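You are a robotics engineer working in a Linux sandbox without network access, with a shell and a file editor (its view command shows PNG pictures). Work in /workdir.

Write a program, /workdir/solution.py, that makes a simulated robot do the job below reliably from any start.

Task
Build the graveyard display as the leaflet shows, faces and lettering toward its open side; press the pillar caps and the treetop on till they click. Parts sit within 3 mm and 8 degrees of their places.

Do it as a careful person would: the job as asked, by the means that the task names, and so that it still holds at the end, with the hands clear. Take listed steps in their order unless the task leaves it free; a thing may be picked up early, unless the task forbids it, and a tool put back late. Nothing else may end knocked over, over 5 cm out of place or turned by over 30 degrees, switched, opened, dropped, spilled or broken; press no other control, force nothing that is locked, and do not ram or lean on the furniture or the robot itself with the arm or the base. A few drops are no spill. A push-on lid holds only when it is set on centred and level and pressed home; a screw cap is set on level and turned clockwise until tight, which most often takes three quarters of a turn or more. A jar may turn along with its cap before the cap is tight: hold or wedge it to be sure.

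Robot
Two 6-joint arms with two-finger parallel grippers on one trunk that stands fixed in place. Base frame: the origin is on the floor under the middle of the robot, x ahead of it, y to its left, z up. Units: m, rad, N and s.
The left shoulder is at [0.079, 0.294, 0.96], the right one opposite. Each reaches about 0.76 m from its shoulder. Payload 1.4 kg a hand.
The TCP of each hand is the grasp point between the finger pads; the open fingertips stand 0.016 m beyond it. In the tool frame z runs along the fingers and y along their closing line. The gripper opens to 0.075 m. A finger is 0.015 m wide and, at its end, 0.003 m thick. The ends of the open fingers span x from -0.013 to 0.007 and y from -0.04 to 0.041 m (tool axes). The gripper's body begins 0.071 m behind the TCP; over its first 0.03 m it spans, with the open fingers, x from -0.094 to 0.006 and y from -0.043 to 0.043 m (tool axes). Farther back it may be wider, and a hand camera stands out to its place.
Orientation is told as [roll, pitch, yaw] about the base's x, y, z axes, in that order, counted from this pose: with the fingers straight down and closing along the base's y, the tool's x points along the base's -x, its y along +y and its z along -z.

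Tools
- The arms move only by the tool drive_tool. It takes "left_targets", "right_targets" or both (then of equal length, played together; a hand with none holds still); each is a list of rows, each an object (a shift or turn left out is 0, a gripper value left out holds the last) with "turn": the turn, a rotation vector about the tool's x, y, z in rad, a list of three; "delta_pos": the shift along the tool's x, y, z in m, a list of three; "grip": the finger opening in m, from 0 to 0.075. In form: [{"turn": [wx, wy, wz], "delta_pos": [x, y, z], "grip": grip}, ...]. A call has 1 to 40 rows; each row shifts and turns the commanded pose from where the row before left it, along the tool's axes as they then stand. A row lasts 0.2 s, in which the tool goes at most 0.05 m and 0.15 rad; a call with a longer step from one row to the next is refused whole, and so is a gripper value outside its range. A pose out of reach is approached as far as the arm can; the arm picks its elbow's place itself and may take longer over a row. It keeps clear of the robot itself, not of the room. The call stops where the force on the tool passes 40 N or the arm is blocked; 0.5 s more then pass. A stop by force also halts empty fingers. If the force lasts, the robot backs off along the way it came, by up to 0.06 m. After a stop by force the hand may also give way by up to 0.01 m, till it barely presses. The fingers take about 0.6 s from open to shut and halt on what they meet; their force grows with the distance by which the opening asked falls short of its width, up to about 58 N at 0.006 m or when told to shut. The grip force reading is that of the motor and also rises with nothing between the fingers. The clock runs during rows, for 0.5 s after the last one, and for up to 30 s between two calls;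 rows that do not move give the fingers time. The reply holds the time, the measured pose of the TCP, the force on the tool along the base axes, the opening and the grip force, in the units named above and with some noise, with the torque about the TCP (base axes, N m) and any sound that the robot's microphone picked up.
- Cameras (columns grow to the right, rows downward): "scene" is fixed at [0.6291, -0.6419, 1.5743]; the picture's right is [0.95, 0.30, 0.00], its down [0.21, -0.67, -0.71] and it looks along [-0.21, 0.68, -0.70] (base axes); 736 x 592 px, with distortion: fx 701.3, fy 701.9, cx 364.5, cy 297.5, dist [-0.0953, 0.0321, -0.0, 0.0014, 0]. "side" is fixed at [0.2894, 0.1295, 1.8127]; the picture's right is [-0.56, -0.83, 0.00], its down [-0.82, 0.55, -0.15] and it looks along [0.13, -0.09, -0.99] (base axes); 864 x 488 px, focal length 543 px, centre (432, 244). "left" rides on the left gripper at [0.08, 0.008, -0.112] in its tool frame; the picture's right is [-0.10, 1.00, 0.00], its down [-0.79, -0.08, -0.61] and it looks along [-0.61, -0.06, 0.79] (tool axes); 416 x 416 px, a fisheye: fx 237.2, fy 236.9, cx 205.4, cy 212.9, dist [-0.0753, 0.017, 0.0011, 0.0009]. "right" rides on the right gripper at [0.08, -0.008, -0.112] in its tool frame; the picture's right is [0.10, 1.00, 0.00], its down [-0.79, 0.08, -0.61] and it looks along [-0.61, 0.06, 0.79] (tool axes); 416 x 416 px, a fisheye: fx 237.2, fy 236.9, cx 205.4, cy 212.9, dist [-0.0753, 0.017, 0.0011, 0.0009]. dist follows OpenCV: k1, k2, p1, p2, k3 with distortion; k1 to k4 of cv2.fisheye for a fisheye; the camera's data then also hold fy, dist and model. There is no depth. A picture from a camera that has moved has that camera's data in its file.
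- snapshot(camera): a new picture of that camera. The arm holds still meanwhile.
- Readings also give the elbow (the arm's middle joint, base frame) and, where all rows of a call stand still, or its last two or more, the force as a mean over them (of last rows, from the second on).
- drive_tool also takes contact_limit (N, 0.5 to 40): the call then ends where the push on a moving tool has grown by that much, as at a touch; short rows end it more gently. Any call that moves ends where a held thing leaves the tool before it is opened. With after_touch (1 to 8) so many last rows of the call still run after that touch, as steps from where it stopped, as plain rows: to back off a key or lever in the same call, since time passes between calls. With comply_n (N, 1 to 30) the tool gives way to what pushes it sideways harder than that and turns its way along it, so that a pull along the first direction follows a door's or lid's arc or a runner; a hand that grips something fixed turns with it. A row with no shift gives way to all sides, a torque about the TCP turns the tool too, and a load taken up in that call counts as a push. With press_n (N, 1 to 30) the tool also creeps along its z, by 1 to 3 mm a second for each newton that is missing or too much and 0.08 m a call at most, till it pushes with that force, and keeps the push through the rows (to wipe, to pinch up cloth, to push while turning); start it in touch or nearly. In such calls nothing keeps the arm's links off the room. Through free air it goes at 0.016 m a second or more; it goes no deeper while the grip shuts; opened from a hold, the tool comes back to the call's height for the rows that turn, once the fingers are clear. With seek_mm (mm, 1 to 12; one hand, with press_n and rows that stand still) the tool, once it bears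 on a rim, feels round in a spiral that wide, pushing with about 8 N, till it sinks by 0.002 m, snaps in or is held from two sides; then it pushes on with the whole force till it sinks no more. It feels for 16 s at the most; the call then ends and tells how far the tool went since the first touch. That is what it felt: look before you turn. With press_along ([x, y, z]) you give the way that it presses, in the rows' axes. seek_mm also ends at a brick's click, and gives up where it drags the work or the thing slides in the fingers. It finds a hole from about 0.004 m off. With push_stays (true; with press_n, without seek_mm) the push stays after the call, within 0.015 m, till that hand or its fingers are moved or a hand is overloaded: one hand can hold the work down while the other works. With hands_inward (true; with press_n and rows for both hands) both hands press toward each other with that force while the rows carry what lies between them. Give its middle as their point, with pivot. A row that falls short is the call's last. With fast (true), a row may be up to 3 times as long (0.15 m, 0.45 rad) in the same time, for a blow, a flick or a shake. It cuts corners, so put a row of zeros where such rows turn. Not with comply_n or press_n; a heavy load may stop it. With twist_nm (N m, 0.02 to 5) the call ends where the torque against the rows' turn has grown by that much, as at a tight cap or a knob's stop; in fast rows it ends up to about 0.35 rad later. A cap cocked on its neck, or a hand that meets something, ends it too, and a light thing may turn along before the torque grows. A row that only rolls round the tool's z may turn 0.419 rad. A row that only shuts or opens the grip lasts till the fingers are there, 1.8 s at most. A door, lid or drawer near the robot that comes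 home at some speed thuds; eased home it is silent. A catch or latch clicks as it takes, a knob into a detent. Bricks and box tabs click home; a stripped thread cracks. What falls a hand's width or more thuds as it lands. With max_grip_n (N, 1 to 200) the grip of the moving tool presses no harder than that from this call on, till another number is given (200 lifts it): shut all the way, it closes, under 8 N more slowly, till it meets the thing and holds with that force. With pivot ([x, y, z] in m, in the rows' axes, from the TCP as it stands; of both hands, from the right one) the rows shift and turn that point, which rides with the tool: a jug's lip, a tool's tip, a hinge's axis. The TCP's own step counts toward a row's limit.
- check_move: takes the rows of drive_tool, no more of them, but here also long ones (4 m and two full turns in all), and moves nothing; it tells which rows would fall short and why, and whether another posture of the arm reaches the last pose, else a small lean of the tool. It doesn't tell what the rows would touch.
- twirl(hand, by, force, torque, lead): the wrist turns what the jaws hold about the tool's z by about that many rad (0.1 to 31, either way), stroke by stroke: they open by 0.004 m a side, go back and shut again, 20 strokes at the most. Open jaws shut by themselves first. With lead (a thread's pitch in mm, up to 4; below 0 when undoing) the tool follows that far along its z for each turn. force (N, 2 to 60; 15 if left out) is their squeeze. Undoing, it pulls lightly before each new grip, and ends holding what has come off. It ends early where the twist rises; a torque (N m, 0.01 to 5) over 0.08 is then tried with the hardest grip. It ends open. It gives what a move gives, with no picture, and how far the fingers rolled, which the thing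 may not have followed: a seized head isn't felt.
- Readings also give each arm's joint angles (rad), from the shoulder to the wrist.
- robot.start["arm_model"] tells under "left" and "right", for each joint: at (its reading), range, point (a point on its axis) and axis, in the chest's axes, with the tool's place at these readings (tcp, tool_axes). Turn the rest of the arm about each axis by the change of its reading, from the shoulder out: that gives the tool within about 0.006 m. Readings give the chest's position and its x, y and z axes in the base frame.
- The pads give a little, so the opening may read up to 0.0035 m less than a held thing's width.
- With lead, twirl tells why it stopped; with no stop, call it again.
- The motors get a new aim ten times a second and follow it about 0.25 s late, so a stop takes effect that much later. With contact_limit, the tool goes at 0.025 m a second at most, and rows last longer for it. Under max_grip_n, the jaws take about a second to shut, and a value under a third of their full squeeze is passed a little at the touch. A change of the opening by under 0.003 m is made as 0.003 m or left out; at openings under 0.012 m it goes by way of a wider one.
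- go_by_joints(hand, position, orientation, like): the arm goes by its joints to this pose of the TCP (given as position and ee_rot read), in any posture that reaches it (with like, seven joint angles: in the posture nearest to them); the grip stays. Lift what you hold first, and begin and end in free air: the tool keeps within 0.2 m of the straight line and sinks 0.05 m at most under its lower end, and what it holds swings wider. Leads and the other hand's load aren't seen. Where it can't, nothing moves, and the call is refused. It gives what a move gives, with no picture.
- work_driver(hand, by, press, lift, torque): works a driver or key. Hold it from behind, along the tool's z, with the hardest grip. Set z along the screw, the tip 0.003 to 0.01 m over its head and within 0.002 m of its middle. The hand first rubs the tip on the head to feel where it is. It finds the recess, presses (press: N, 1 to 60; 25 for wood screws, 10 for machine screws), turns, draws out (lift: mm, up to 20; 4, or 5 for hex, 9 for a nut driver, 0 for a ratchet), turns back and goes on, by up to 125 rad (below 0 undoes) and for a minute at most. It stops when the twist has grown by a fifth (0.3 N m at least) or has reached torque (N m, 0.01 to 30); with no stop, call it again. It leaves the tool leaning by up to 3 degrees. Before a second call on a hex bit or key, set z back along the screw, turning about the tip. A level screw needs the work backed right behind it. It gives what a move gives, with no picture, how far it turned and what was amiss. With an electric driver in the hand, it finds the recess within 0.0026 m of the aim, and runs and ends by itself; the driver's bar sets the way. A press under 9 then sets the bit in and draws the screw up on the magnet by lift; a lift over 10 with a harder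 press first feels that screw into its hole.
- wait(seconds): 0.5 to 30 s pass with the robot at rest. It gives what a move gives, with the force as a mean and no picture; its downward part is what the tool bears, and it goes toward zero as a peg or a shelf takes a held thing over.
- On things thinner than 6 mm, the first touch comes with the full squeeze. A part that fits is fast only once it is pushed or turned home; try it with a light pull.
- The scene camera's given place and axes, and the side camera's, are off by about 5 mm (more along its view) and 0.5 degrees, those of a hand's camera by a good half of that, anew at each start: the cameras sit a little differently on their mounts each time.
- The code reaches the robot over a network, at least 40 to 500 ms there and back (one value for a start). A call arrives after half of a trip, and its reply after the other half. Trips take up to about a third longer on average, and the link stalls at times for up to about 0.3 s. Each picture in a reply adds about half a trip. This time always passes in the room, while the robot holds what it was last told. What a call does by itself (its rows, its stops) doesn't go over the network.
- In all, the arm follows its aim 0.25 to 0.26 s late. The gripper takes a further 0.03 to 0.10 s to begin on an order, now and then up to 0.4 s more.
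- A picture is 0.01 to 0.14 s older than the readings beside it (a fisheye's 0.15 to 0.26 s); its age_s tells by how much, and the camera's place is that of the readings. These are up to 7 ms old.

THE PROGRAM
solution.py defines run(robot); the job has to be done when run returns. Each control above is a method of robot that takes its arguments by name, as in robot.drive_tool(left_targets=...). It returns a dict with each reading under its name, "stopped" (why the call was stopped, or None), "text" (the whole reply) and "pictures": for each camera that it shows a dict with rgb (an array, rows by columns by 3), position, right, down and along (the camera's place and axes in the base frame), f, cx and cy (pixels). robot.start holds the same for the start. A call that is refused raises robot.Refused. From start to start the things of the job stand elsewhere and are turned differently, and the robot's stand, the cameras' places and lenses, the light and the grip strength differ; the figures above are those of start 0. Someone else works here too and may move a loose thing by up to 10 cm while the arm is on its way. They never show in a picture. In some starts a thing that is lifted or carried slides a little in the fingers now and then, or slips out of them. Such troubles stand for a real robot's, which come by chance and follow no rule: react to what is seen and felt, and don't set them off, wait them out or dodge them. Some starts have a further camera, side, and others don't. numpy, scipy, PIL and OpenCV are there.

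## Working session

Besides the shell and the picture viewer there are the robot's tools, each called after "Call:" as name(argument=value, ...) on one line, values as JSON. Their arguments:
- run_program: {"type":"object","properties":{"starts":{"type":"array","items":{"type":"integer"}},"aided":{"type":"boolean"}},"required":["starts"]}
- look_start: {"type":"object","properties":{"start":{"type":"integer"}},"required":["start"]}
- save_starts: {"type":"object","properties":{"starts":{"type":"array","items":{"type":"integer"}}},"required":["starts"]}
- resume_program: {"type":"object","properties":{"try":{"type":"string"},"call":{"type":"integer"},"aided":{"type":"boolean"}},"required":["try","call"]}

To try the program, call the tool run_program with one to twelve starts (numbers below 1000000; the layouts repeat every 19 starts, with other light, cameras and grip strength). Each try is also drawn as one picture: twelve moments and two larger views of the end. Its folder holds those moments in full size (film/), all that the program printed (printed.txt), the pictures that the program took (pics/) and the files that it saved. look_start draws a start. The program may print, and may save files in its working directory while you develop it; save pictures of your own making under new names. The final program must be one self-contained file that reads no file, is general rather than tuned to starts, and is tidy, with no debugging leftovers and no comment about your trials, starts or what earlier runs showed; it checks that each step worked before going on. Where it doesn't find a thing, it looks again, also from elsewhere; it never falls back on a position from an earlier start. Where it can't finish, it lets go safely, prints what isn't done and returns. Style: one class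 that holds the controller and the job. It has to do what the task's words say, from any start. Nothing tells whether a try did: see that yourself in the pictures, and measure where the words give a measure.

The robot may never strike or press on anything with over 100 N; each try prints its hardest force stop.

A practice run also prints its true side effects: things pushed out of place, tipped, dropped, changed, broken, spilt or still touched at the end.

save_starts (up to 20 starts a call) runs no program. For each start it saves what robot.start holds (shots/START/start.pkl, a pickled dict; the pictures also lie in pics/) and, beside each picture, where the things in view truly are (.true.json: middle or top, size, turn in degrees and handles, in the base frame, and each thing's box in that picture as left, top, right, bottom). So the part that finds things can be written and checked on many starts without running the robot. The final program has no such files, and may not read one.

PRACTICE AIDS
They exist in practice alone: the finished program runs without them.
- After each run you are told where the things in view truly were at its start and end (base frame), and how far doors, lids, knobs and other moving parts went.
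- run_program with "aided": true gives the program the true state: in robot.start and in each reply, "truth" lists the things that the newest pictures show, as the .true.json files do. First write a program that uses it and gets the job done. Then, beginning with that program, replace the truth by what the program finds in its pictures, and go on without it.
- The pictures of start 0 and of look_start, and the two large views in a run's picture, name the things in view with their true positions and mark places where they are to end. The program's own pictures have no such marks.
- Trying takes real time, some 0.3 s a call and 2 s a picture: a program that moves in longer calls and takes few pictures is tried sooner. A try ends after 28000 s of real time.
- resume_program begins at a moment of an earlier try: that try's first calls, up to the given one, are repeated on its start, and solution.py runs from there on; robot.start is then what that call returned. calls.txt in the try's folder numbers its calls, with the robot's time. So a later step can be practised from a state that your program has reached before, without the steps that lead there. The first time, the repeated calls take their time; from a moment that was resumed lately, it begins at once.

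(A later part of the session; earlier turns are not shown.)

```bash
cd /workdir; cat src/g_plan.py; cat src/d_grasps.py
```

```text
    # ------------------------------------------------------------ planning

    def obstacles(self, without=()):
        """All that an arm must keep clear of, but for the table's top and the other arm.

        The more often the task in hand has failed, the closer the hand may come; it may even brush the kit's own parts."""
        leeway = min(self.busy.failures if self.busy else 0, 5) * 0.5 * MM
        out, margin = [make_obstacle(BEAM, np.eye(4), 0.01 - 4 * leeway)], max(5 * MM - 6 * leeway, 0)
        if not self.rack.lost:
            out.append(make_obstacle(FURNITURE, self.where(self.rack), margin))
        return out + [make_obstacle(thing.kind.bulk, self.where(thing), margin if thing is self.leaflet else -leeway)
                      for thing in self.things if thing not in without and not thing.lost]

    def other(self, arm):
        return self.arms[arm is self.arms[0]]

    def arm_obstacle(self, arm, posture, gap, margin):
        middles, radii = self.arm_balls(arm, posture[None], gap, False)
        corners = middles[:, 0].T[:, None] + radii[:, None, None] * np.vstack([np.eye(3), -np.eye(3)])
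        return make_obstacle(model([solid(corners.reshape(-1, 3) / MM, "hand")]), np.eye(4), margin)

    @staticmethod
    def posture(arm):
        return arm.angles + flaw_table(arm.side, arm.angles, arm.way) @ arm.flaws

    @staticmethod
    def arm_balls(arm, postures, gap, fine, load=None):
        frames = arm.root.place @ arm_frames(arm.side, postures)
        groups = LINK_BALLS + [(6, hand_balls([arm.side], gap, fine))]
        if load is not None:
            groups.append((6, np.c_[load, np.zeros(len(load))]))
        return (np.concatenate([carried(frames[:, link], balls) for link, balls in groups], 2),
                np.concatenate([balls[:, 3] for _, balls in groups]).astype(np.float32))

    def room_for(self, arm, postures, gap, obstacles, fine=True, load=None, horizon=0.012):
        """The room that the arm has in each posture. The fingertips may come closer to the table than to things."""
        middles, radii = self.arm_balls(arm, postures, gap, fine, load)
        heights = middles[2] - radii - TABLE
        over_table = np.where((radii > 0) | (not fine), heights, np.minimum(3 * heights + MM, heights + 6 * MM)).min(1)
        from_root = (np.hypot(*(middles[:2, :, 13:] - arm.root.place[:2, 3, None, None])) - radii[13:] - 0.085).min(1)
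        return np.min([over_table, from_root, clearance(middles, radii, obstacles, horizon)], 0)

    @staticmethod
    def strain(arm, tools):
        """Postures for tool poses, and a cost that grows without bound toward the ends of the arm's range."""
        postures, spare = solve_arm(arm.side, inverse(arm.root.place) @ tools)
        margin = np.minimum(postures - JOINT_LOW - np.maximum(arm.flaws[6:12], 0),
                            JOINT_HIGH - postures + np.minimum(arm.flaws[6:12], 0)).min(-1)
        with np.errstate(divide="ignore"):
            slack = np.maximum(spare - 0.3 * MM, 0)
            return postures, 0.05 / np.maximum(margin - 0.03, 0) + 0.08 / np.sqrt(slack) + (7 * MM / (slack + MM)) ** 2

    def grasps_for(self, thing):
        grasps, arm = grasp_table(thing.kind), thing.parent
        return with_hold(grasps, inverse(thing.place), arm.gap + MM, arm.pinch) if arm in self.arms else grasps

    def odd_grasps(self, thing):
        """The usual pinches, and more that are made up from random attitudes in which the hand gets to the thing."""
        place, chance, count, usual = self.where(thing), self.chance, 20000, grasp_table(thing.kind)
        families = [([tool] * 2, width, spot) for tool, width, spot in zip(usual.tools[:, 0], usual.widths, usual.spots)]
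        obstacles, tools = self.obstacles([thing]), np.tile(np.eye(4), (count, 1, 1))
        for arm in self.arms:
            outward = place[:3, 3] - arm.root.place[:3, 3]
            angles = np.c_[np.arctan2(outward[1], outward[0]) + chance.normal(size=count) * chance.choice([0.3, 1.3], count),
                           -chance.uniform(-0.3, 1.5, count), chance.uniform(-2, 2, count) * chance.choice([0.3, 1], count)]
            tools[:, :3, :3] = place[:3, :3].T @ Rotation.from_euler("ZYZ", angles).as_matrix() @ DOWNWARD
            for (middle, yaw, width), spot in product(thing.kind.pinches, PAD_SPOTS[::2]):
                middle, gaps = np.multiply(middle, MM), np.full(count, width * MM + OPENING)
                tools[:, :3, 3] = middle - tools[:, :3, :3] @ spot
                lines = settled_lines(thing.kind, yaw, tools[:, :3, 1])
                postures, strain = self.strain(arm, place @ tools)
                kept = np.flatnonzero((np.sum(lines * tools[:, :3, 1], 1) > np.cos((14 if thing.kind.rights else 38) * DEG))
                                      & (strain < 30) & (lowest_of_hand(place @ tools, gaps) > TABLE))[:700]
                if len(kept):
                    for k in kept[self.room_for(arm, postures[kept], gaps[0], obstacles, False) > MM][:400 // len(thing.kind.pinches)]:
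                        settled = turned_about(tools[k], middle, least_turn(tools[k, :3, 1], lines[k]))
                        families.append(([settled, tools[k].copy()], width * MM, spot))
        return make_grasps(thing.kind, families)

    def make_station(self, grasps, place, care=1.0, extra=0.0, source=False, seat=None):
        """A pose at which a thing is taken up or put down, with hopeful costs of all grasps of both arms there."""
        tools = place @ grasps.tools
        slant = np.abs((place @ grasps.held)[..., 2, 1])
        hopeful = (slant < (0.3 if seat and not source else 0.65)) & (tools[..., 2, 2] < -0.15) & (source | ~grasps.leaning)
        tools = tools[hopeful]
        shared = ((grasps.costs + extra + 12 * slant)[hopeful] + care * 2.5 * (1 + tools[:, 2, 2])
                  + np.where(lowest_of_hand(tools, grasps.openings[hopeful]) < TABLE, np.inf, 0))
        if seat and not source:
            shared += 5 * (tools[:, 2] @ CAMERA_MOUNTS[1][:, 3] + seat.depth + 0.007 < TABLE + LOW_VIEW)
        if seat and seat.kind.name == "cap" and not source:
            overhang = np.linalg.norm(tools[:, :2] @ (-0.044, 0, -0.24, 1) - place[:2, 3], axis=1)
            shared += np.where(overhang < 0.08, (overhang / 0.06) ** 4, np.inf)
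        costs = np.full((2,) + hopeful.shape, np.inf, np.float32)
        for row, arm in zip(costs, self.arms):
            row[hopeful] = shared + care * self.strain(arm, tools)[1]
        return Record(place=place, costs=costs, checked=np.isinf(costs), best=costs.min(2), settles=None, seat=seat,
                      rise=max(STAND_OFF, seat.depth + HOVER) if seat else STAND_OFF)

    def source_station(self, thing, grasps):
        """The station at which a thing is now. After failures chance has a say in the grasp."""
        seat = next((seat for seat in SEATS if seat.kind is thing.kind and self.occupant(seat) is thing), None)
        whims = self.chance.exponential(0.6 * thing.failures, (len(grasps.costs), 1))
        station = self.make_station(grasps, self.where(thing), 0.5, whims, True, seat)
        for index, arm in enumerate(self.arms):
            if arm.held is thing:
                station.costs[:], station.checked[:] = np.inf, True
                station.costs[index, 0, 0] = 0
                station.best = station.costs.min(2)
        return station

    def check_station(self, station, grasps, index, beyond, obstacles):
        """Replace the most promising hopeful costs of one arm at a station by true ones."""
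        arm = self.arms[index]
        promise = np.where(station.checked[index], np.inf, station.costs[index] + beyond[:, None]).ravel()
        chosen = np.argsort(promise)[:40]
        families, variants = np.unravel_index(chosen[np.isfinite(promise[chosen])], grasps.costs.shape)
        for opening in np.unique(grasps.openings[families, variants]):
            at = tuple(k[grasps.openings[families, variants] == opening] for k in (families, variants))
            ways = approaches(station.place @ grasps.tools[at], station.rise)
            postures, strain = self.strain(arm, ways)
            room = self.room_for(arm, postures.reshape(-1, 6), opening, obstacles).reshape(len(ways), -1).min(0)
            with np.errstate(divide="ignore"):
                station.costs[index][at] += 3 * MM / np.maximum(room - 0.7 * MM, 0) - 0.26 + 0.2 * (strain.max(0) - strain[0])
            station.checked[index][at] = True
        station.best = station.costs.min(2)

    def free_spots(self, thing, obstacles):
        """Roomy spots on the table: one near each arm and one between them."""
        grid = np.stack(np.meshgrid(np.arange(-0.08, 0.48, 0.01), np.arange(-0.205, 0.05, 0.01), [0.008]), -1)
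        points = apply(self.where(self.rack), grid.reshape(-1, 3))
        room = clearance(points.T[..., None], np.zeros(1), obstacles + self.reserved, 0.07) - thing.shape.radius
        spots = []
        for wish in ((0.42, 0.2), (0.42, -0.2), (0.38, 0.0)):
            score = np.where(room > 0.008, room - 0.2 * np.linalg.norm(points[:, :2] - wish, axis=1), -np.inf)
            for spot in spots:
                score[np.linalg.norm(points[:, :2] - spot, axis=1) < 0.05] = -np.inf
            if np.isfinite(score.max()):
                spots.append(points[score.argmax(), :2])
        return spots

    def stopovers(self, thing, grasps, obstacles):
        """Stations where the thing can be set down and taken anew: on the table or, for a fence, in the rack."""
        kind, stations = thing.kind, []
        if kind.name == "fence":
            return [self.make_station(grasps, self.seat_pose(slot), seat=slot) for slot in SLOTS
                    if slot.kind is kind and not self.occupant(slot)]
        now, held = self.where(thing)[2, :3], thing.parent in self.arms
        ups = [Z] + (kind.rests[1:] if held or now[2] < -0.5 else [now] if now[2] < 0.9 else [])
        for x, y in self.free_spots(thing, obstacles):
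            for up in ups:
                for yaw in np.arange(0, 360 / kind.turns if up is Z else 360, 30) * DEG:
                    place = resting(thing.shape, rot_z(yaw) @ turn(least_turn(up, Z)), x, y)
                    stations.append(self.make_station(grasps, place, 0.5, 0.0 if up is Z else 0.5))
                if up is Z and now[2] < 0.5 and kind.rights:
                    upright = stations[-1]
                    for yaw in np.arange(0, 360, 30) * DEG:
                        for lean in np.array([X, Y][:1 if kind.turns == ROUND else 2]) * kind.rights * DEG:
                            stations.append(self.make_station(grasps, resting(thing.shape, rot_z(yaw) @ turn(lean), x, y), 0.5, 1.0))
                            stations[-1].settles = upright
        return stations

    def plan(self, things, goals=None, seat=None, ignored=()):
        """The first move of the cheapest way to bring one of the things to a goal pose or else to any free spot."""
        moves = []
        for indirect, odd, enough in ((False, False, 7), (True, False, 14), (True, True, 0)):
            for thing in things:
                if odd and thing.parent in self.arms:
                    continue
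                grasps = self.odd_grasps(thing) if odd else self.grasps_for(thing)
                stops = self.stopovers(thing, grasps, self.obstacles([thing])) if indirect or goals is None else []
                ends = stops if goals is None else [self.make_station(grasps, goal, seat=seat) for goal in goals]
                move = ends and self.cheapest(grasps, self.source_station(thing, grasps), stops * indirect, ends,
                                              self.obstacles([thing, *ignored]))
                if move:
                    move.thing = thing
                    moves.append(move)
            if min((move.cost for move in moves), default=np.inf) < enough + 7 * (goals is None):
                break
        return min(moves, key=lambda move: move.cost, default=None)

    def make_room(self, things, goals, seat):
        """A move that takes a loose part out of the way of the hand that is to fetch one of the things."""
        ends = np.array([self.where(things[0])] + ([self.seat_pose(seat)] if seat else []))[:, :3, 3]
        loose = [thing for thing in self.parts if not thing.lost and thing not in [*things, *self.seated.values()]]
        loose.sort(key=lambda thing: np.linalg.norm(ends - self.where(thing)[:3, 3], axis=1).min())
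        for count in (1, 2, 4, 8):
            move = self.plan(things, goals, seat, loose[:count])
            if move:
                postures = self.strain(move.arm, approaches(np.array([self.where(move.thing) @ move.grasp, move.tool]), move.lift))[0]
                blockers = [thing for thing in loose[:count] if self.room_for(move.arm, postures.reshape(-1, 6), move.opening, [
                    make_obstacle(thing.kind.bulk, self.where(thing))]).min() < 2 * MM]
                self.reserved += [self.arm_obstacle(move.arm, posture, move.opening, 0.01) for posture in postures[0]]
                return self.plan(blockers) if blockers else move
        return None

    def cheapest(self, grasps, source, stops, ends, obstacles):
        for _ in range(60):
            layers = [(ends, np.zeros(len(ends)))]
            onward = [np.min([end.best for end in ends], 0)]
            for _ in range(3 if stops else 0):
                layers.append((stops, np.array([((stop.settles or stop).best + onward[-1]).min() + 2 for stop in stops])))
                onward.append(np.min([stop.best + value for stop, value in zip(*layers[-1])], 0))
            totals = [(source.best + cost).min() for cost in onward]
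            if not np.isfinite(min(totals)):
                return None
            station, moves, sure = source, [], True
            for level in range(int(np.argmin(totals)), -1, -1):
                index, family = np.unravel_index((station.best + onward[level]).argmin(), station.best.shape)
                stations, values = layers[level]
                target = stations[np.argmin([other.best[index, family] for other in stations] + values)]
                taking, putting = (s.costs[index, family].argmin() for s in (station, target))
                move = make_move(self.arms[index], grasps, family, taking)
                move.cost, move.lift, move.seat, move.goal = min(totals), station.rise, target.seat, target.place
                move.tool = target.place @ grasps.tools[family, putting]
                moves.append(move)
                for one, variant, beyond in ((station, taking, onward[level]), (target, putting, station.best)):
                    if not one.checked[index, family, variant]:
                        sure = False
                        self.check_station(one, grasps, index, beyond[index], obstacles)
                station = target.settles or target
            if sure:
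                return moves[0]
        return None

    def waypoints(self, arm, ends):
        """Random postures to pass through between two others, with the hand drawn back, up and in."""
        share, lift, fold = self.chance.random((3, 130, 1))
        nodes = ends[0] + np.clip(2 * share - 0.5, 0, 1) * (ends[1] - ends[0])
        tools = arm_frames(arm.side, nodes[:60])[:, 6]
        inward = -tools[:, :3, 3] * [1, 1, 0] / np.linalg.norm(tools[:, :2, 3], axis=1, keepdims=True)
        back, rise, drawn = self.chance.random((3, 60, 1)) ** 2
        tools[:, :3, 3] += 0.14 * rise * Z + 0.16 * drawn * inward - 0.06 * back * tools[:, :3, 2]
        nodes += lift ** 2 * [0, -0.9, 0, 0, 0, 0] + (1.3 * fold - 0.3) * lift * [0, -0.4, 0.9, -0.6, 0, 0]
        nodes[:60] = solve_arm(arm.side, tools)[0]
        nodes[100:] += self.chance.normal(size=(30, 6)) * [0.2, 0.1, 0.1, 0.3, 0.3, 0.4]
        return np.clip(nodes, JOINT_LOW + 0.12, JOINT_HIGH - 0.12)

    def route(self, arm, goal, gap, strictness):
        """Postures that lead to the goal posture clear of everything, or None."""
        ends, other = np.array([self.posture(arm), goal]), self.other(arm)
        obstacles = self.obstacles([arm.held]) + [self.arm_obstacle(other, self.posture(other), other.gap, 0.03)]
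        load = apply(arm.held.place, arm.held.kind.points) if arm.held else None
        weights = np.array([0.5, 0.5, 0.4, 0.25, 0.2, 0.08])
        at_ends = self.room_for(arm, ends, gap, obstacles, False, load, 0.03)

        def lack(postures):
            """How much of the wanted room each posture lacks; no end of it where there is too little."""
            wanted = np.minimum(0.028, (at_ends + 0.35 * np.linalg.norm((postures[:, None] - ends) * weights, axis=-1)).min(1))
            room = self.room_for(arm, postures, gap, obstacles, False, load, 0.03)
            return np.where(room < np.minimum(strictness * wanted, wanted) - 2.5 * MM, 100, np.maximum(wanted - room, 0))

        nodes = self.waypoints(arm, ends)
        nodes = np.vstack([ends, nodes[lack(nodes) < 0.03 * (1 - strictness)]])
        lengths = np.linalg.norm((nodes[:, None] - nodes) * weights, axis=-1)
        costs, unchecked = lengths + 0.04, np.ones(lengths.shape, bool)
        for tries in range(100):
            total, before = shortest_path(costs + 0.01 * tries * unchecked, indices=1, return_predecessors=True)
            if total[0] > 100:
                return None
            path = [0]
            while path[-1] != 1:
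                path.append(before[path[-1]])
            legs = [leg for leg in zip(path, path[1:]) if unchecked[leg]]
            if not legs:
                return nodes[path]
            for a, b in legs:
                postures = np.linspace(nodes[a], nodes[b], int(lengths[a, b] / 0.012) + 2)
                costs[a, b] = costs[b, a] = costs[a, b] + 15 * lack(postures).max()
                unchecked[a, b] = unchecked[b, a] = False
        return None

# ---------------------------------------------------------------- room for the arm

def row_of_balls(start, end, radius, count):
    return np.c_[np.linspace(start, end, count), np.full(count, radius)] * MM


def finger_balls(fine):
    """Balls (x, y, z, radius) that cover the finger on the tool's +y side when the hand is shut."""
    tip, stem = hand_shape(1, 0).solids[:2]
    groups = [(skin(model([tip]), 0.0035 if fine else 0.01), 0), (skin(model([stem]), 0.009 if fine else 0.02), 1.5 * MM)]
    return np.vstack([np.c_[points, np.full(len(points), radius)] for points, radius in groups]
                     + [row_of_balls((-70, y, -67), (-96, y, -67), 6, 4) for y in (8, 20)])


FINGER_BALLS = {fine: finger_balls(fine) for fine in (False, True)}
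PALM_BALLS = np.vstack([row_of_balls((-2, y, -81), (-88, y, -81), 12, 6) for y in (-34, -12, 12, 34)]
                       + [row_of_balls((-44, 0, -100), (-44, 0, -175), 32, 4), row_of_balls((-82, 0, -98), (0, 0, 0), 18, 1)])
LINK_BALLS = [(1, row_of_balls((0, 0, 130), (0, 0, 264), 42, 4)), (2, row_of_balls((-55, 0, 30), (-60, 0, 245), 38, 7)),
              (3, row_of_balls((0, 0, 40), (-62, 0, 68), 43, 2))]


def hand_balls(sides, gap, fine):
    """Balls that cover the hand, with the camera as it sits on the given sides, in the tool's frame."""
    finger = FINGER_BALLS[fine] + [0, gap / 2, 0, 0]
    cameras = [row_of_balls((-10, 0, -112), (75, 8 * side, -121), 8, 9) for side in sides]
    cameras += [row_of_balls((88.5, 9 * side, -123), (0, 0, 0), 17, 1) for side in sides]
    return np.vstack([finger, finger * [1, -1, 1, 1], PALM_BALLS] + cameras)


def lowest_of_hand(tools, gaps):
    """Roughly, the height of the hand's lowest point in each of many poses."""
    ups, fingers = tools[:, 2], np.array([(6.3, 2.7, 15.5), (-4.8, 2.7, 15.5), (-20.9, 5.3, -4.3), (-100, 22, -63)]) * MM
    heights = ups[:, ::2] @ fingers[:, ::2].T - np.abs(ups[:, 1:2]) * (fingers[:, 1] + gaps[:, None] / 2)
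    return ups[:, 3] + np.minimum(heights.min(1), ups[:, :3] @ (0.0885, 0, -0.123) - 0.02)


def carried(places, balls):
    """The middles of the balls for each of many poses, as x, y and z tables."""
    rows = np.moveaxis(places[:, :3], 1, 0).astype(np.float32)
    return rows @ np.c_[balls[:, :3], np.ones(len(balls))].T.astype(np.float32)


def make_obstacle(shape, place, margin=0.0):
    solids = moved(shape.solids, place)
    lows, highs = (np.array([pick(part.corners, 0) for part in solids]) for pick in (np.min, np.max))
    return Record(solids=solids, lows=lows, highs=highs, margin=margin)


def clearance(middles, radii, obstacles, horizon=0.02):
    """For each row of balls, the least room between them and the obstacles, up to a horizon."""
    room = np.full(middles.shape[1], horizon)
    low, high = (middles - radii).min(2), (middles + radii).max(2)
    for obstacle in obstacles:
        reach = horizon + obstacle.margin
        start, end = obstacle.lows.min(0)[:, None] - reach, obstacle.highs.max(0)[:, None] + reach
        rows = np.flatnonzero(np.all((high > start) & (low < end), 0))
        if not len(rows):
            continue
        near = middles[:, rows]
        row, ball = np.nonzero(np.all((near + radii > start[..., None]) & (near - radii < end[..., None]), 0))
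        points = near[:, row, ball]
        gaps = np.full(len(row), reach)
        for part, start, end in zip(obstacle.solids, obstacle.lows, obstacle.highs):
            boxed = np.maximum(start[:, None] - points, points - end[:, None]).max(0) - radii[ball]
            close = np.flatnonzero(boxed < gaps)
            outside = (part.normals @ points[:, close] - part.offsets[:, None]).max(0) - radii[ball[close]]
            gaps[close] = np.minimum(gaps[close], np.maximum(outside, boxed[close]))
        np.minimum.at(room, rows[row], gaps - obstacle.margin)
    return room


# ---------------------------------------------------------------- grasps

PAD_SPOTS = np.array([(-0.5, 0, 10.5), (-2, 0, 4), (0.3, 0, 13.5)]) * MM
OPENING = 9 * MM
WIDE = 75 * MM
STAND_OFF = 45 * MM
HOVER = 26 * MM
FINGERTIPS = np.array([0.75, 0, 15.5]) * MM
FORK = np.array([0, -1.5, 20.5]) * MM
FORK_PRESSES = np.array([pose(FORK, hand_turn(yaw * DEG, 15 * DEG)) @ pose(-FINGERTIPS) for yaw in (0, 180, 50, 230, 117, 297)])
FENCE_HOLDS = np.array([pose((x, 0, 0.035), hand_turn(yaw * DEG, tilt * DEG)) @ pose(-PAD_SPOTS[0])
                        for x, yaw, tilt in product((-0.03, 0, 0.03), (0, 180), (0, 20, 40))])
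PAST_TWIGS = [((0, 0, z), closing + 180 * (tilt > 0), tilt, 17)
              for z, closing, tilt in product((4, 6), range(-6, 10, 3), (-57, -54, -51, -48, -34, -31, 70, 73, 76, 79))]
FENCE_LEANS = (0, -8, 8, -14, 14, -20, 20, -26, 26, -32, 32)


def room_round(kind, tools, gaps, back):
    """The room that the fingers, opened so wide and drawn back so far, have beside the thing that they pinch."""
    room, own = np.zeros(len(tools)), [make_obstacle(kind.bulk, np.eye(4))]
    for gap in np.unique(gaps):
        balls, alike = hand_balls((-1, 1), gap, True), np.flatnonzero(gaps == gap)
        for rows in np.array_split(alike, 1 + len(alike) // 300):
            room[rows] = clearance(carried(tools[rows] @ pose(-Z * back), balls), balls[:, 3], own, 0.002)
    return room


def make_grasps(kind, families):
    """A table of pinches by family and variant. Any variant of a family leaves the thing held alike.

    A family gives the hold and poses askew to it from which the thing settles into it, the width, and the spot on the pads."""
    tools, widths, spots = (np.array(column) for column in zip(*families))
    kept = room_round(kind, tools[:, 0], widths, 0) > -1.6 * MM
    tools, widths, spots = tools[kept], widths[kept], spots[kept]
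    skews = np.linalg.norm(np.cross(tools[:, :, :3, 1], tools[:, :1, :3, 1]), axis=-1)
    openings = widths[:, None] + OPENING + np.round(12 * skews) * 2 * MM
    middles = tools[:, 0, :3, 3] + (tools[:, 0, :3, :3] @ spots[..., None])[..., 0]
    costs = (spots[:, 2:] > 12 * MM) + skews / (8 * DEG) + 8 * np.abs(middles[:, :1])
    costs += 250 * np.abs(middles[:, 1:2]) * (kind.name != "plinth")
    for column, back in product(range(tools.shape[1]), (0, 0.012, 0.026)):
        rows = np.flatnonzero(np.isfinite(costs[:, 0] + costs[:, column]))
        room = room_round(kind, tools[rows, column], openings[rows, column], back)
        costs[rows, column] += np.where(room > 0.3 * MM, 2 - room / MM, np.inf)
    kept = np.isfinite(costs[:, 0])
    columns = np.tile(np.arange(tools.shape[1]), kind.turns)
    spins = np.repeat([pose(rotation=rot_z(2 * np.pi * k / kind.turns)) for k in range(kind.turns)], tools.shape[1], 0)
    return Record(tools=spins @ tools[kept][:, columns], held=spins @ tools[kept, :1], openings=openings[kept][:, columns],
                  costs=costs[kept][:, columns], widths=widths[kept], spots=spots[kept], leaning=columns > 0, spins=spins)


def grasp_table(kind):
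    """The usual ways to pinch a kind."""
    if not kind.grasps:
        leans, pinches, families = FENCE_LEANS if kind.name == "fence" else (0,), PAST_TWIGS * (kind.name == "treetop"), []
        for middle, yaw, width in kind.pinches:
            yaws = np.arange(12, 372, 15) if yaw is None else np.arange(yaw, yaw + 360, 90 if kind.turns == 4 else 180)
            pinches += product([middle], yaws[yaws - yaws[0] < 360 / kind.turns], range(-180, 180, 10), [width])
        for (middle, closing, tilt, width), spot in product(pinches, PAD_SPOTS[:2 if kind.name == "fence" else 3]):
            attitude = hand_turn((closing - 90) * DEG, tilt * DEG)
            tools = [pose(np.multiply(middle, MM), rot_x(lean * DEG) @ attitude) @ pose(-spot) for lean in leans]
            families.append((tools, width * MM, spot))
        kind.grasps = make_grasps(kind, families)
    return kind.grasps


def settled_lines(kind, yaw, lines):
    """For fingers that close askew along these lines of a thing's frame: the lines along which they end up holding it."""
    bearings = np.arctan2(lines[:, 1], lines[:, 0])
    if yaw is not None:
        bearings -= wrap(bearings - yaw * DEG, np.pi / 2 if kind.turns == 4 else np.pi)
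    return np.c_[np.cos(bearings), np.sin(bearings), np.zeros(len(lines))]


def with_hold(grasps, hold, width, spot):
    """The table with a hand's present hold as its first family."""
    tools, row = grasps.spins @ hold, np.zeros(len(grasps.spins))
    first = dict(tools=tools, held=tools, openings=row + width + OPENING, costs=row, widths=width, spots=spot)
    return Record(leaning=grasps.leaning, **{name: np.concatenate([[value], getattr(grasps, name)]) for name, value in first.items()})


def make_move(arm, grasps, family, variant):
    return Record(arm=arm, width=grasps.widths[family], spot=grasps.spots[family],
                  grasp=grasps.tools[family, variant], held=grasps.held[family, variant],
                  opening=grasps.openings[family, variant], leaning=grasps.leaning[variant])


def approaches(tools, rise):
    """The tool poses, and poses on the ways to them along the fingers and from above."""
    return np.array([tools] + [way for k in (0.4, 1) for way in (tools @ pose(-Z * k * STAND_OFF), pose(Z * k * rise) @ tools)])


def resting(shape, rotation, x, y, floor=TABLE):
    """The pose of a shape that is turned so and lies on a floor with its middle over x, y."""
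    middle = rotation @ shape.middle
    return pose((x - middle[0], y - middle[1], floor - (shape.corners @ rotation[2]).min()), rotation)
```

```bash
cd /workdir; cat src/i_job.py; cat src/d_arms.py
```

```text
    # ------------------------------------------------------------ moving the plinth within reach

    def hardship(self, places):
        """For poses of the plinth: how hard the arms would find it to fill the open seats."""
        roots = np.array([arm.root.place[:2, 3] for arm in self.arms])
        fetching = (np.maximum(np.linalg.norm(roots - self.where(self.rack)[:2, 3], axis=1) - 0.56, 0) / 0.05) ** 2
        total = np.zeros(len(places))
        for seat in SEATS:
            if self.done(seat):
                continue
            if seat.kind.name == "fence":
                strains = [self.strain(arm, (places @ seat.place)[:, None] @ FENCE_HOLDS)[1].min(1) for arm in self.arms]
                total += np.minimum(np.min(strains + (fetching - fetching.min())[:, None], 0), 30)
            else:
                distances = np.linalg.norm((places @ seat.place)[:, None, :2, 3] - roots, axis=-1).min(1)
                total += (np.maximum(distances - (0.5 if seat.clicks else 0.54), 0) / (0.04 if seat.clicks else 0.06)) ** 2
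        return total

    def better_place(self):
        """A shift of the plinth that is worth making and the parts in its way, or None."""
        here, bench = self.where(self.plinth), self.where(self.rack)
        now = self.hardship(here[None])[0]
        if now < (12 if self.drags else 5):
            return None
        grid = np.stack(np.meshgrid(np.arange(-0.03, 0.42, 0.01), np.arange(-0.175, 0.02, 0.01), [0]), -1).reshape(-1, 3)
        shifts = (apply(bench, grid) - here[:3, 3]) * [1, 1, 0]
        places = np.array([shifted(here, shift) for shift in shifts])
        corners = (inverse(bench) @ places) @ np.array([(x * MM, y * MM, 0, 1) for x, y in CORNERS.values()]).T
        costs = self.hardship(places) + 6 * np.linalg.norm(shifts, axis=1) + (np.maximum(-0.225 - corners[:, 1].min(1), 0) / 0.015) ** 4
        shifts, costs = shifts[costs < now], costs[costs < now]
        ways = np.linspace(0, 1, 7)[:, None, None, None] * (shifts @ here[:3, :3])[:, None, :2]
        blockers = []
        for thing in self.things:
            points = thinned(apply(inverse(here) @ self.where(thing), thing.kind.points)[:, :2], 0.012)
            if thing is self.leaflet:
                points = apply(inverse(here) @ self.where(thing), np.linspace((-0.21, 0, 0), (0.21, 0, 0), 30))[:, :2]
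            if thing.lost or thing is self.plinth or thing.parent is self.plinth:
                continue
            room = np.abs(points - ways).max(-1).min(-1) - 0.084
            if thing in self.parts and thing.parent is None:
                blocking = (room.min(0) < np.minimum(0.012, room[0] - 0.002)) | (room[-1] < 0.012)
                blockers.append((thing, blocking))
                costs = costs + 0.7 * blocking
            else:
                costs = costs + np.where(room.min(0) < np.minimum(0.008, room[0] - 0.001), np.inf, 0)
        if not len(costs) or costs.min() > now - 2:
            return None
        best = costs.argmin()
        self.note("drag", shifts[best] * 1e3, now, costs[best], [thing.kind.name for thing, blocking in blockers if blocking[best]])
        return shifts[best], [thing for thing, blocking in blockers if blocking[best]]

    def drag(self, shift):
        """Slide the plinth, holding it by two free pegs or by a part that stands in a square pocket."""
        self.busy, options = self.plinth, []
        riders = [thing for thing in self.things if thing is self.plinth or thing.parent is self.plinth]
        carriers = {name for seat in SEATS if seat.name in self.seated for name in seat.on}
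        for handle in [self.plinth] + [thing for name, thing in self.seated.items() if name not in carriers
                                       and thing.kind.name in ("mound", "headstone", "pillar")]:
            grasps = grasp_table(handle.kind)
            station = self.source_station(handle, grasps)
            station.costs += self.make_station(grasps, shifted(station.place, shift)).costs
            station.checked = np.isinf(station.costs)
            for index, arm in enumerate(self.arms):
                self.check_station(station, grasps, index, np.zeros(len(grasps.costs)), self.obstacles([handle]))
                costs = np.where(station.checked[index], station.costs[index], np.inf)
                for choice in zip(*np.unravel_index(np.argsort(costs, None)[:5], costs.shape)):
                    move = make_move(arm, grasps, *choice)
                    move.thing, move.cost = handle, costs[choice]
                    postures = self.strain(arm, (shifted(station.place, shift) @ move.grasp)[None])[0]
                    if np.isfinite(move.cost) and self.room_for(arm, postures, move.opening, self.obstacles(riders))[0] > 2 * MM:
                        options.append(move)
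        if not options:
            raise RuntimeError("the plinth cannot be brought within reach")
        move = min(options, key=lambda move: move.cost)
        self.note("handle", move.thing.kind.name, move.arm.name, move.cost, move.width * 1e3)
        self.pinch(move.thing, move)
        arm, start = move.arm, self.where(move.arm)
        self.glide(arm, shifted(start, shift), 4 + int(norm(shift) / 0.008), 1, free=False)
        place = self.where(arm) @ inverse(start) @ self.where(self.plinth)
        self.reset(self.plinth, None, pose((*place[:2, 3], TABLE), rot_z(yaw_of(place))), (2, 2, 0, 0, 0, 2))
        self.release(arm, move.opening)
        self.drags += 1
        self.need_plinth(self.snapshot(arm))

    # ------------------------------------------------------------ the job

    def done(self, seat):
        thing = self.seated.get(seat.name)
        if thing and seat.name == "treetop":
            return thing.fast and norm((thing.place[:3, 3] - seat.place[:3, 3])[:2]) < 2.5 * MM
        return bool(thing)

    def take_stock(self):
        """Count the parts as seated that sit in their seats."""
        for seat in SEATS:
            thing = self.occupant(seat)
            if (seat.name not in self.seated and thing and self.sits(thing, seat) and all(name in self.seated for name in seat.on)
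                    and (thing.fast or seat.kind.name != "cap")):
                self.attach(thing, self.plinth)
                self.seated[seat.name] = thing

    def second_opinion(self, view, thing):
        """The step from where a part on the plinth is taken to be to where one view shows it, or None if it is not there.

        What the view cannot tell is not a number."""
        known = self.covariance.copy()
        self.loosen(thing, SEAT_DOUBT)
        found, self.covariance = self.fit(view, thing), known
        if not found or found.misfit > 0.9 or found.backing < -0.1:
            return None
        camera = self.relate(self.plinth, view.arm.camera)[0]
        scaled = both(camera[:3, :3]) * (SEAT_DOUBT * UNITS)[:, None]
        left = np.diag(np.linalg.inv(np.eye(6) + scaled @ found.information @ scaled.T))
        self.note("opinion", thing, found, np.where(left < 0.5, difference(camera @ found.place, thing.place) / UNITS, np.nan))
        return np.where(left < 0.5, difference(camera @ found.place, thing.place), np.nan)

    def audit(self):
        """Look at the display from several sides and count out the parts that most views show to be amiss."""
        seats = [seat for seat in SEATS if seat.name in self.seated]
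        middles = np.array([apply(self.where(self.seated[seat.name]), seat.kind.shape.middle) for seat in seats])
        opinions = {seat.name: [] for seat in seats}
        for view in islice(self.views_of(middles + Z * 0.012, np.ones((len(seats), len(SIDES))), self.arms, 0.18), 4):
            for seat in seats:
                if not self.plinth.lost and self.in_plain_sight(view, self.seated[seat.name]):
                    opinions[seat.name].append(self.second_opinion(view, self.seated[seat.name]))
        self.doubtful = self.plinth.lost
        for seat in seats[::-1]:
            thing, steps = self.seated[seat.name], [step for step in opinions[seat.name] if step is not None]
            thing.place = nudged(thing.place, np.nanmedian(steps + [np.zeros(6)], 0))
            self.note("placed", thing, seat, self.sits(thing, seat), len(steps), len(opinions[seat.name]))
            if thing.fast or any(seat.name in other.on for other in seats if other.name in self.seated):
                continue
            if len(opinions[seat.name]) > 2 * len(steps):
                self.lose(thing)
            elif not self.sits(thing, seat):
                self.loosen(thing, SEAT_DOUBT)
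                self.unseat(thing)

    def fill(self, seat):
        """Make the next move toward filling a seat."""
        things = [arm.held for arm in self.arms if arm.held] or [
            thing for thing in self.parts if thing.kind is seat.kind and not thing.lost and thing not in self.seated.values()]
        if not things:
            raise RuntimeError(f"no {seat.kind.name} is to be found")
        if not things[0].faced and things[0].parent not in self.arms:
            self.busy = things[0]
            self.inspect(things[0])
        if things[0].faced:
            spins = FACE_SPINS[::3] if seat.name == "treetop" else FACE_SPINS[:1]
            self.carry(things, self.seat_pose(seat) @ spins, seat)
        else:
            spots = self.free_spots(things[0], self.obstacles(things))
            self.carry(things, [pose((x, y, TABLE), rot_z(yaw * DEG)) for x, y in spots for yaw in (-110, -90, -70)])

    def step(self):
        """Do the next thing that the job needs. Tells whether there was any."""
        self.busy, self.reserved = None, []
        held = [arm.held for arm in self.arms if arm.held]
        if not self.surveyed:
            self.survey()
            return True
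        if self.plinth.lost:
            self.search(self.plinth)
            return True
        self.take_stock()
        seat = next((seat for seat in SEATS if not self.done(seat)), None)
        stage = "whole" if seat is None else "inside" if seat.kind.name == "pillar" else None
        lost = [thing for thing in self.parts if thing.lost and thing.searches < (4 if seat and thing.kind is seat.kind else 2)]
        strays = [thing for thing in self.parts if not thing.lost and thing not in self.seated.values() and not held
                  and np.all(np.abs(apply(self.relate(self.plinth, thing)[0], thing.shape.middle)[:2]) < 0.09)]
        patience = len(self.seated) + sum(thing.failures for thing in self.parts)
        better = seat and self.plinth.failures < 3 + patience and self.better_place()
        if better:
            swept = [apply(shifted(self.where(self.plinth), k * better[0]), self.plinth.shape.solids[0].corners) for k in (0, 1)]
            self.reserved = [make_obstacle(model([solid(np.vstack(swept) / MM, "grass")]), np.eye(4), 0.012)]
        if self.doubtful and self.seated:
            self.audit()
        elif held and (better or seat is None or held[0].kind is not seat.kind or held[0].setbacks > 1 and held[0].setbacks % 3 != 1):
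            self.carry(held)
        elif lost and not held:
            self.search(min(lost, key=lambda thing: thing.searches))
        elif stage and stage not in self.audited and not held:
            self.audit()
            if all(self.done(other) for other in SEATS[:SEATS.index(seat) if seat else None]):
                self.audited.add(stage)
        elif seat is None:
            return False
        elif any(thing.kind is not seat.kind for thing in strays):
            self.carry([thing for thing in strays if thing.kind is not seat.kind][:1])
        elif better and better[1]:
            self.carry(better[1])
        elif better:
            self.drag(better[0])
        elif seat.name in self.seated:
            self.press_treetop(seat)
        else:
            self.fill(seat)
        return True

    def build(self):
        """Work until the display stands, or until too much has gone wrong."""
        troubles, shaken = 0, False
        for _ in range(160):
            self.note("keep", "")
            try:
                if shaken:
                    shaken = False
                    for arm in self.arms:
                        self.retreat(arm)
                if not self.step():
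                    break
            except Exception as trouble:
                self.note("trouble", trouble)
                troubles, shaken = troubles + 1, True
                if self.busy:
                    self.busy.failures += 1
                    self.busy.setbacks += 1
                if troubles > 30:
                    break
        self.finish()

    def finish(self):
        """Let go, draw both hands clear and say what is not done."""
        for arm in self.arms:
            if arm.held:
                lowest = apply(self.where(arm.held), arm.held.shape.corners)[:, 2].min()
                self.glide(arm, shifted(self.where(arm), Z * (TABLE - lowest)), 12, free=False, contact_limit=8)
                self.release(arm, arm.gap + OPENING)
            self.retreat(arm)
        for arm in self.arms:
            self.park(arm)
        undone = [seat.name for seat in SEATS if not self.done(seat)]
        print("Not done: " + ", ".join(undone) + "." if undone else "The graveyard display is built.")
# ---------------------------------------------------------------- the arms

JOINT_LOW = np.array([-2.583, -1.536, 0.035, -1.536, 0.035, -2.059])
JOINT_HIGH = np.array([3.019, 2.059, 3.054, 1.536, 3.107, 2.059])
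JOINT_READINGS = [0, 1, 3, 4, 5, 6]
JOINT_LAG = np.array([4.3, 18.0, 9.0, 10.5, 8.8, 7.6]) * 1e-3
JOINT_PLAY = np.array([2.7, 1.5, 1.5, 1.5, 1.5, 1.5]) * 1e-3
AIM_NOISE = np.diag(np.repeat([0.5 * MM, 0.0025], 3) ** 2)
UPPER_ARM, FOREARM, ELBOW_BEND = 0.264, np.hypot(0.245, 0.06), np.arctan2(0.06, 0.245)
WRIST_TO_TOOL = np.array([0.044, 0, 0.1664])
LINKS = np.array([pose(offset) for offset in ((0, 0, 0), (0.02, 0, 0), (0, 0, UPPER_ARM), (-0.06, 0, 0.245),
                                              (0, 0, 0.074), (0, 0, 0), WRIST_TO_TOOL)])
JOINT_AXES = np.array([2, 1, 1, 1, 0, 2])
JOINT_STIFFNESS = np.array([80.0, 80.0, 75.0, 10.0, 10.0, 10.0])
LINK_MASSES = [(1, (0, 0, 0.13), 1.2), (2, (-0.05, 0, 0.12), 0.9), (3, (0, 0, 0.06), 0.4), (4, (0, 0, 0.03), 0.35),
               (5, (0.005, 0, 0.07), 0.7)]
CAMERA_MOUNTS = {1: pose((0.08, 0.008, -0.1116), turn((-0.4950, -0.5468, 1.6012))),
                 -1: pose((0.08, -0.008, -0.1116), turn((-0.5330, -0.4824, 1.4158)))}
DOWNWARD = np.diag([-1.0, 1.0, -1.0])

# What lies between a joint's reading and its true angle, in mrad, as mean and spread: wander with the
# posture, offset, sag per N m, play against the last motion, and play taken up by the wrist's weight.
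FLAW_MEANS = np.r_[np.zeros(12), 0.74, 0, 5, 6, -2.7, -0.8, -0.1, -0.4, -1.2, -0.8, 2.2, 0.9, 0.7] * 1e-3
FLAW_SPREADS = np.r_[0.6, 0.6, 0.7, 1.5, 1.5, 1.5, 7, 9, 9, 40, 25, 40, 0.3, 0.7, 1.4, 6, 0.9, 0.5, 0.4, 0.6, 0.8, 0.8,
                     1, 0.7, 0.7] * 1e-3

# How far a joint trails its command, in mrad: friction at no load and per N m, and sag per N m of the three pitch joints.
FRICTION = np.array([(4.3, 4.5, 3.5, 10.3, 8.3, 7.6), (0, 1.32, 1.1, 0.5, 4, 0)]) * 1e-3
LAG_MEANS = np.r_[np.ones(6), -0.3e-3, -0.55e-3, -2e-3]
LAG_SPREADS = np.r_[np.full(6, 0.13), 0.2e-3, 0.4e-3, 3e-3]


def arm_root(side):
    return pose((0.06, 0.3 * side, 0.96))


def arm_frames(side, q):
    """The frames of the six joints and of the tool, from the arm's root, for one or many sets of angles."""
    angles = (np.asarray(q) - [0, 0, 0, 0, np.pi / 2, 0]) * [-side, 1, 1, 1, -side, -side]
    frames = np.broadcast_to(LINKS, angles.shape[:-1] + LINKS.shape).copy()
    joints, i, j = np.arange(6), (JOINT_AXES + 1) % 3, (JOINT_AXES + 2) % 3
    frames[..., joints, i, i] = frames[..., joints, j, j] = np.cos(angles)
    frames[..., joints, j, i], frames[..., joints, i, j] = np.sin(angles), -np.sin(angles)
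    for k in range(1, 7):
        frames[..., k, :, :] = frames[..., k - 1, :, :] @ frames[..., k, :, :]
    return frames


def joint_axes(side, frames):
    return np.array([-side * UP, frames[1, :3, 1], frames[2, :3, 1], frames[3, :3, 1], -side * frames[4, :3, 0],
                     -side * frames[5, :3, 2]])


def arm_jacobian(side, frames):
    axes = joint_axes(side, frames)
    return np.vstack([np.cross(axes, frames[6, :3, 3] - frames[:6, :3, 3]).T, axes.T])


def solve_arm(side, tools):
    """Joint angles for tool poses given from the arm's root, and how much the stretched arm has to spare."""
    turns = tools[..., :3, :3]
    wrist = tools[..., :3, 3] - turns @ WRIST_TO_TOOL
    bearing = np.arctan2(wrist[..., 1], wrist[..., 0])
    c, s = np.cos(bearing)[..., None], np.sin(bearing)[..., None]
    ahead, across = c * turns[..., 0, :] + s * turns[..., 1, :], c * turns[..., 1, :] - s * turns[..., 0, :]
    swing = np.arcsin(np.clip(-across[..., 2], -1, 1))
    pitch = np.arctan2(ahead[..., 2], turns[..., 2, 2]) % (2 * np.pi)
    roll = np.arctan2(across[..., 0], across[..., 1])
    x = np.hypot(wrist[..., 0], wrist[..., 1]) - 0.02 - 0.074 * np.sin(pitch)
    y = wrist[..., 2] - 0.074 * np.cos(pitch)
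    span = np.hypot(x, y)
    bend = np.arccos(np.clip((span ** 2 - UPPER_ARM ** 2 - FOREARM ** 2) / (2 * UPPER_ARM * FOREARM), -1, 1))
    shoulder = np.arctan2(x, y) - np.arctan2(FOREARM * np.sin(bend), UPPER_ARM + FOREARM * np.cos(bend))
    q = np.stack([-side * bearing, shoulder, bend + ELBOW_BEND, pitch - shoulder - bend - ELBOW_BEND,
                  np.pi / 2 - side * swing, -side * roll], -1)
    return q, UPPER_ARM + FOREARM - span


def joint_loads(side, q):
    frames = arm_frames(side, q)
    moments = np.zeros((6, 3))
    for link, centre, mass in LINK_MASSES:
        moments[:link + 1] += 9.81 * mass * (apply(frames[link], centre) - frames[:link + 1, :3, 3])
    axes = joint_axes(side, frames)
    return moments[:, 0] * axes[:, 1] - moments[:, 1] * axes[:, 0]


def flaw_table(side, q, way):
    """The matrix that turns an arm's flaws into errors of its joint angles."""
    load = joint_loads(side, q)
    return np.hstack([np.eye(6), np.eye(6), np.diag(load)[:, 1:5], np.diag(way), np.diag(np.tanh(load / 0.03))[:, 3:]])


def lag_table(side, q, way):
    """The matrix that turns an arm's lags into the lead that each joint's command needs."""
    load = joint_loads(side, q)
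    return np.hstack([np.diag(way * (FRICTION[0] + FRICTION[1] * np.abs(load))), np.diag(load)[:, 1:4]])


def hand_turn(bearing, tilt):
    """A hand that points down, then is tilted so that its fingers reach out toward the bearing."""
    return rot_z(bearing) @ rot_y(-tilt) @ DOWNWARD


def lever(offset):
    """The matrix that carries a nudge about one point over to a point this far from it."""
    out = np.eye(6)
    out[:3, 3:] = -skew(offset)
    return out


def both(rotation):
    return np.kron(np.eye(2), rotation)
```

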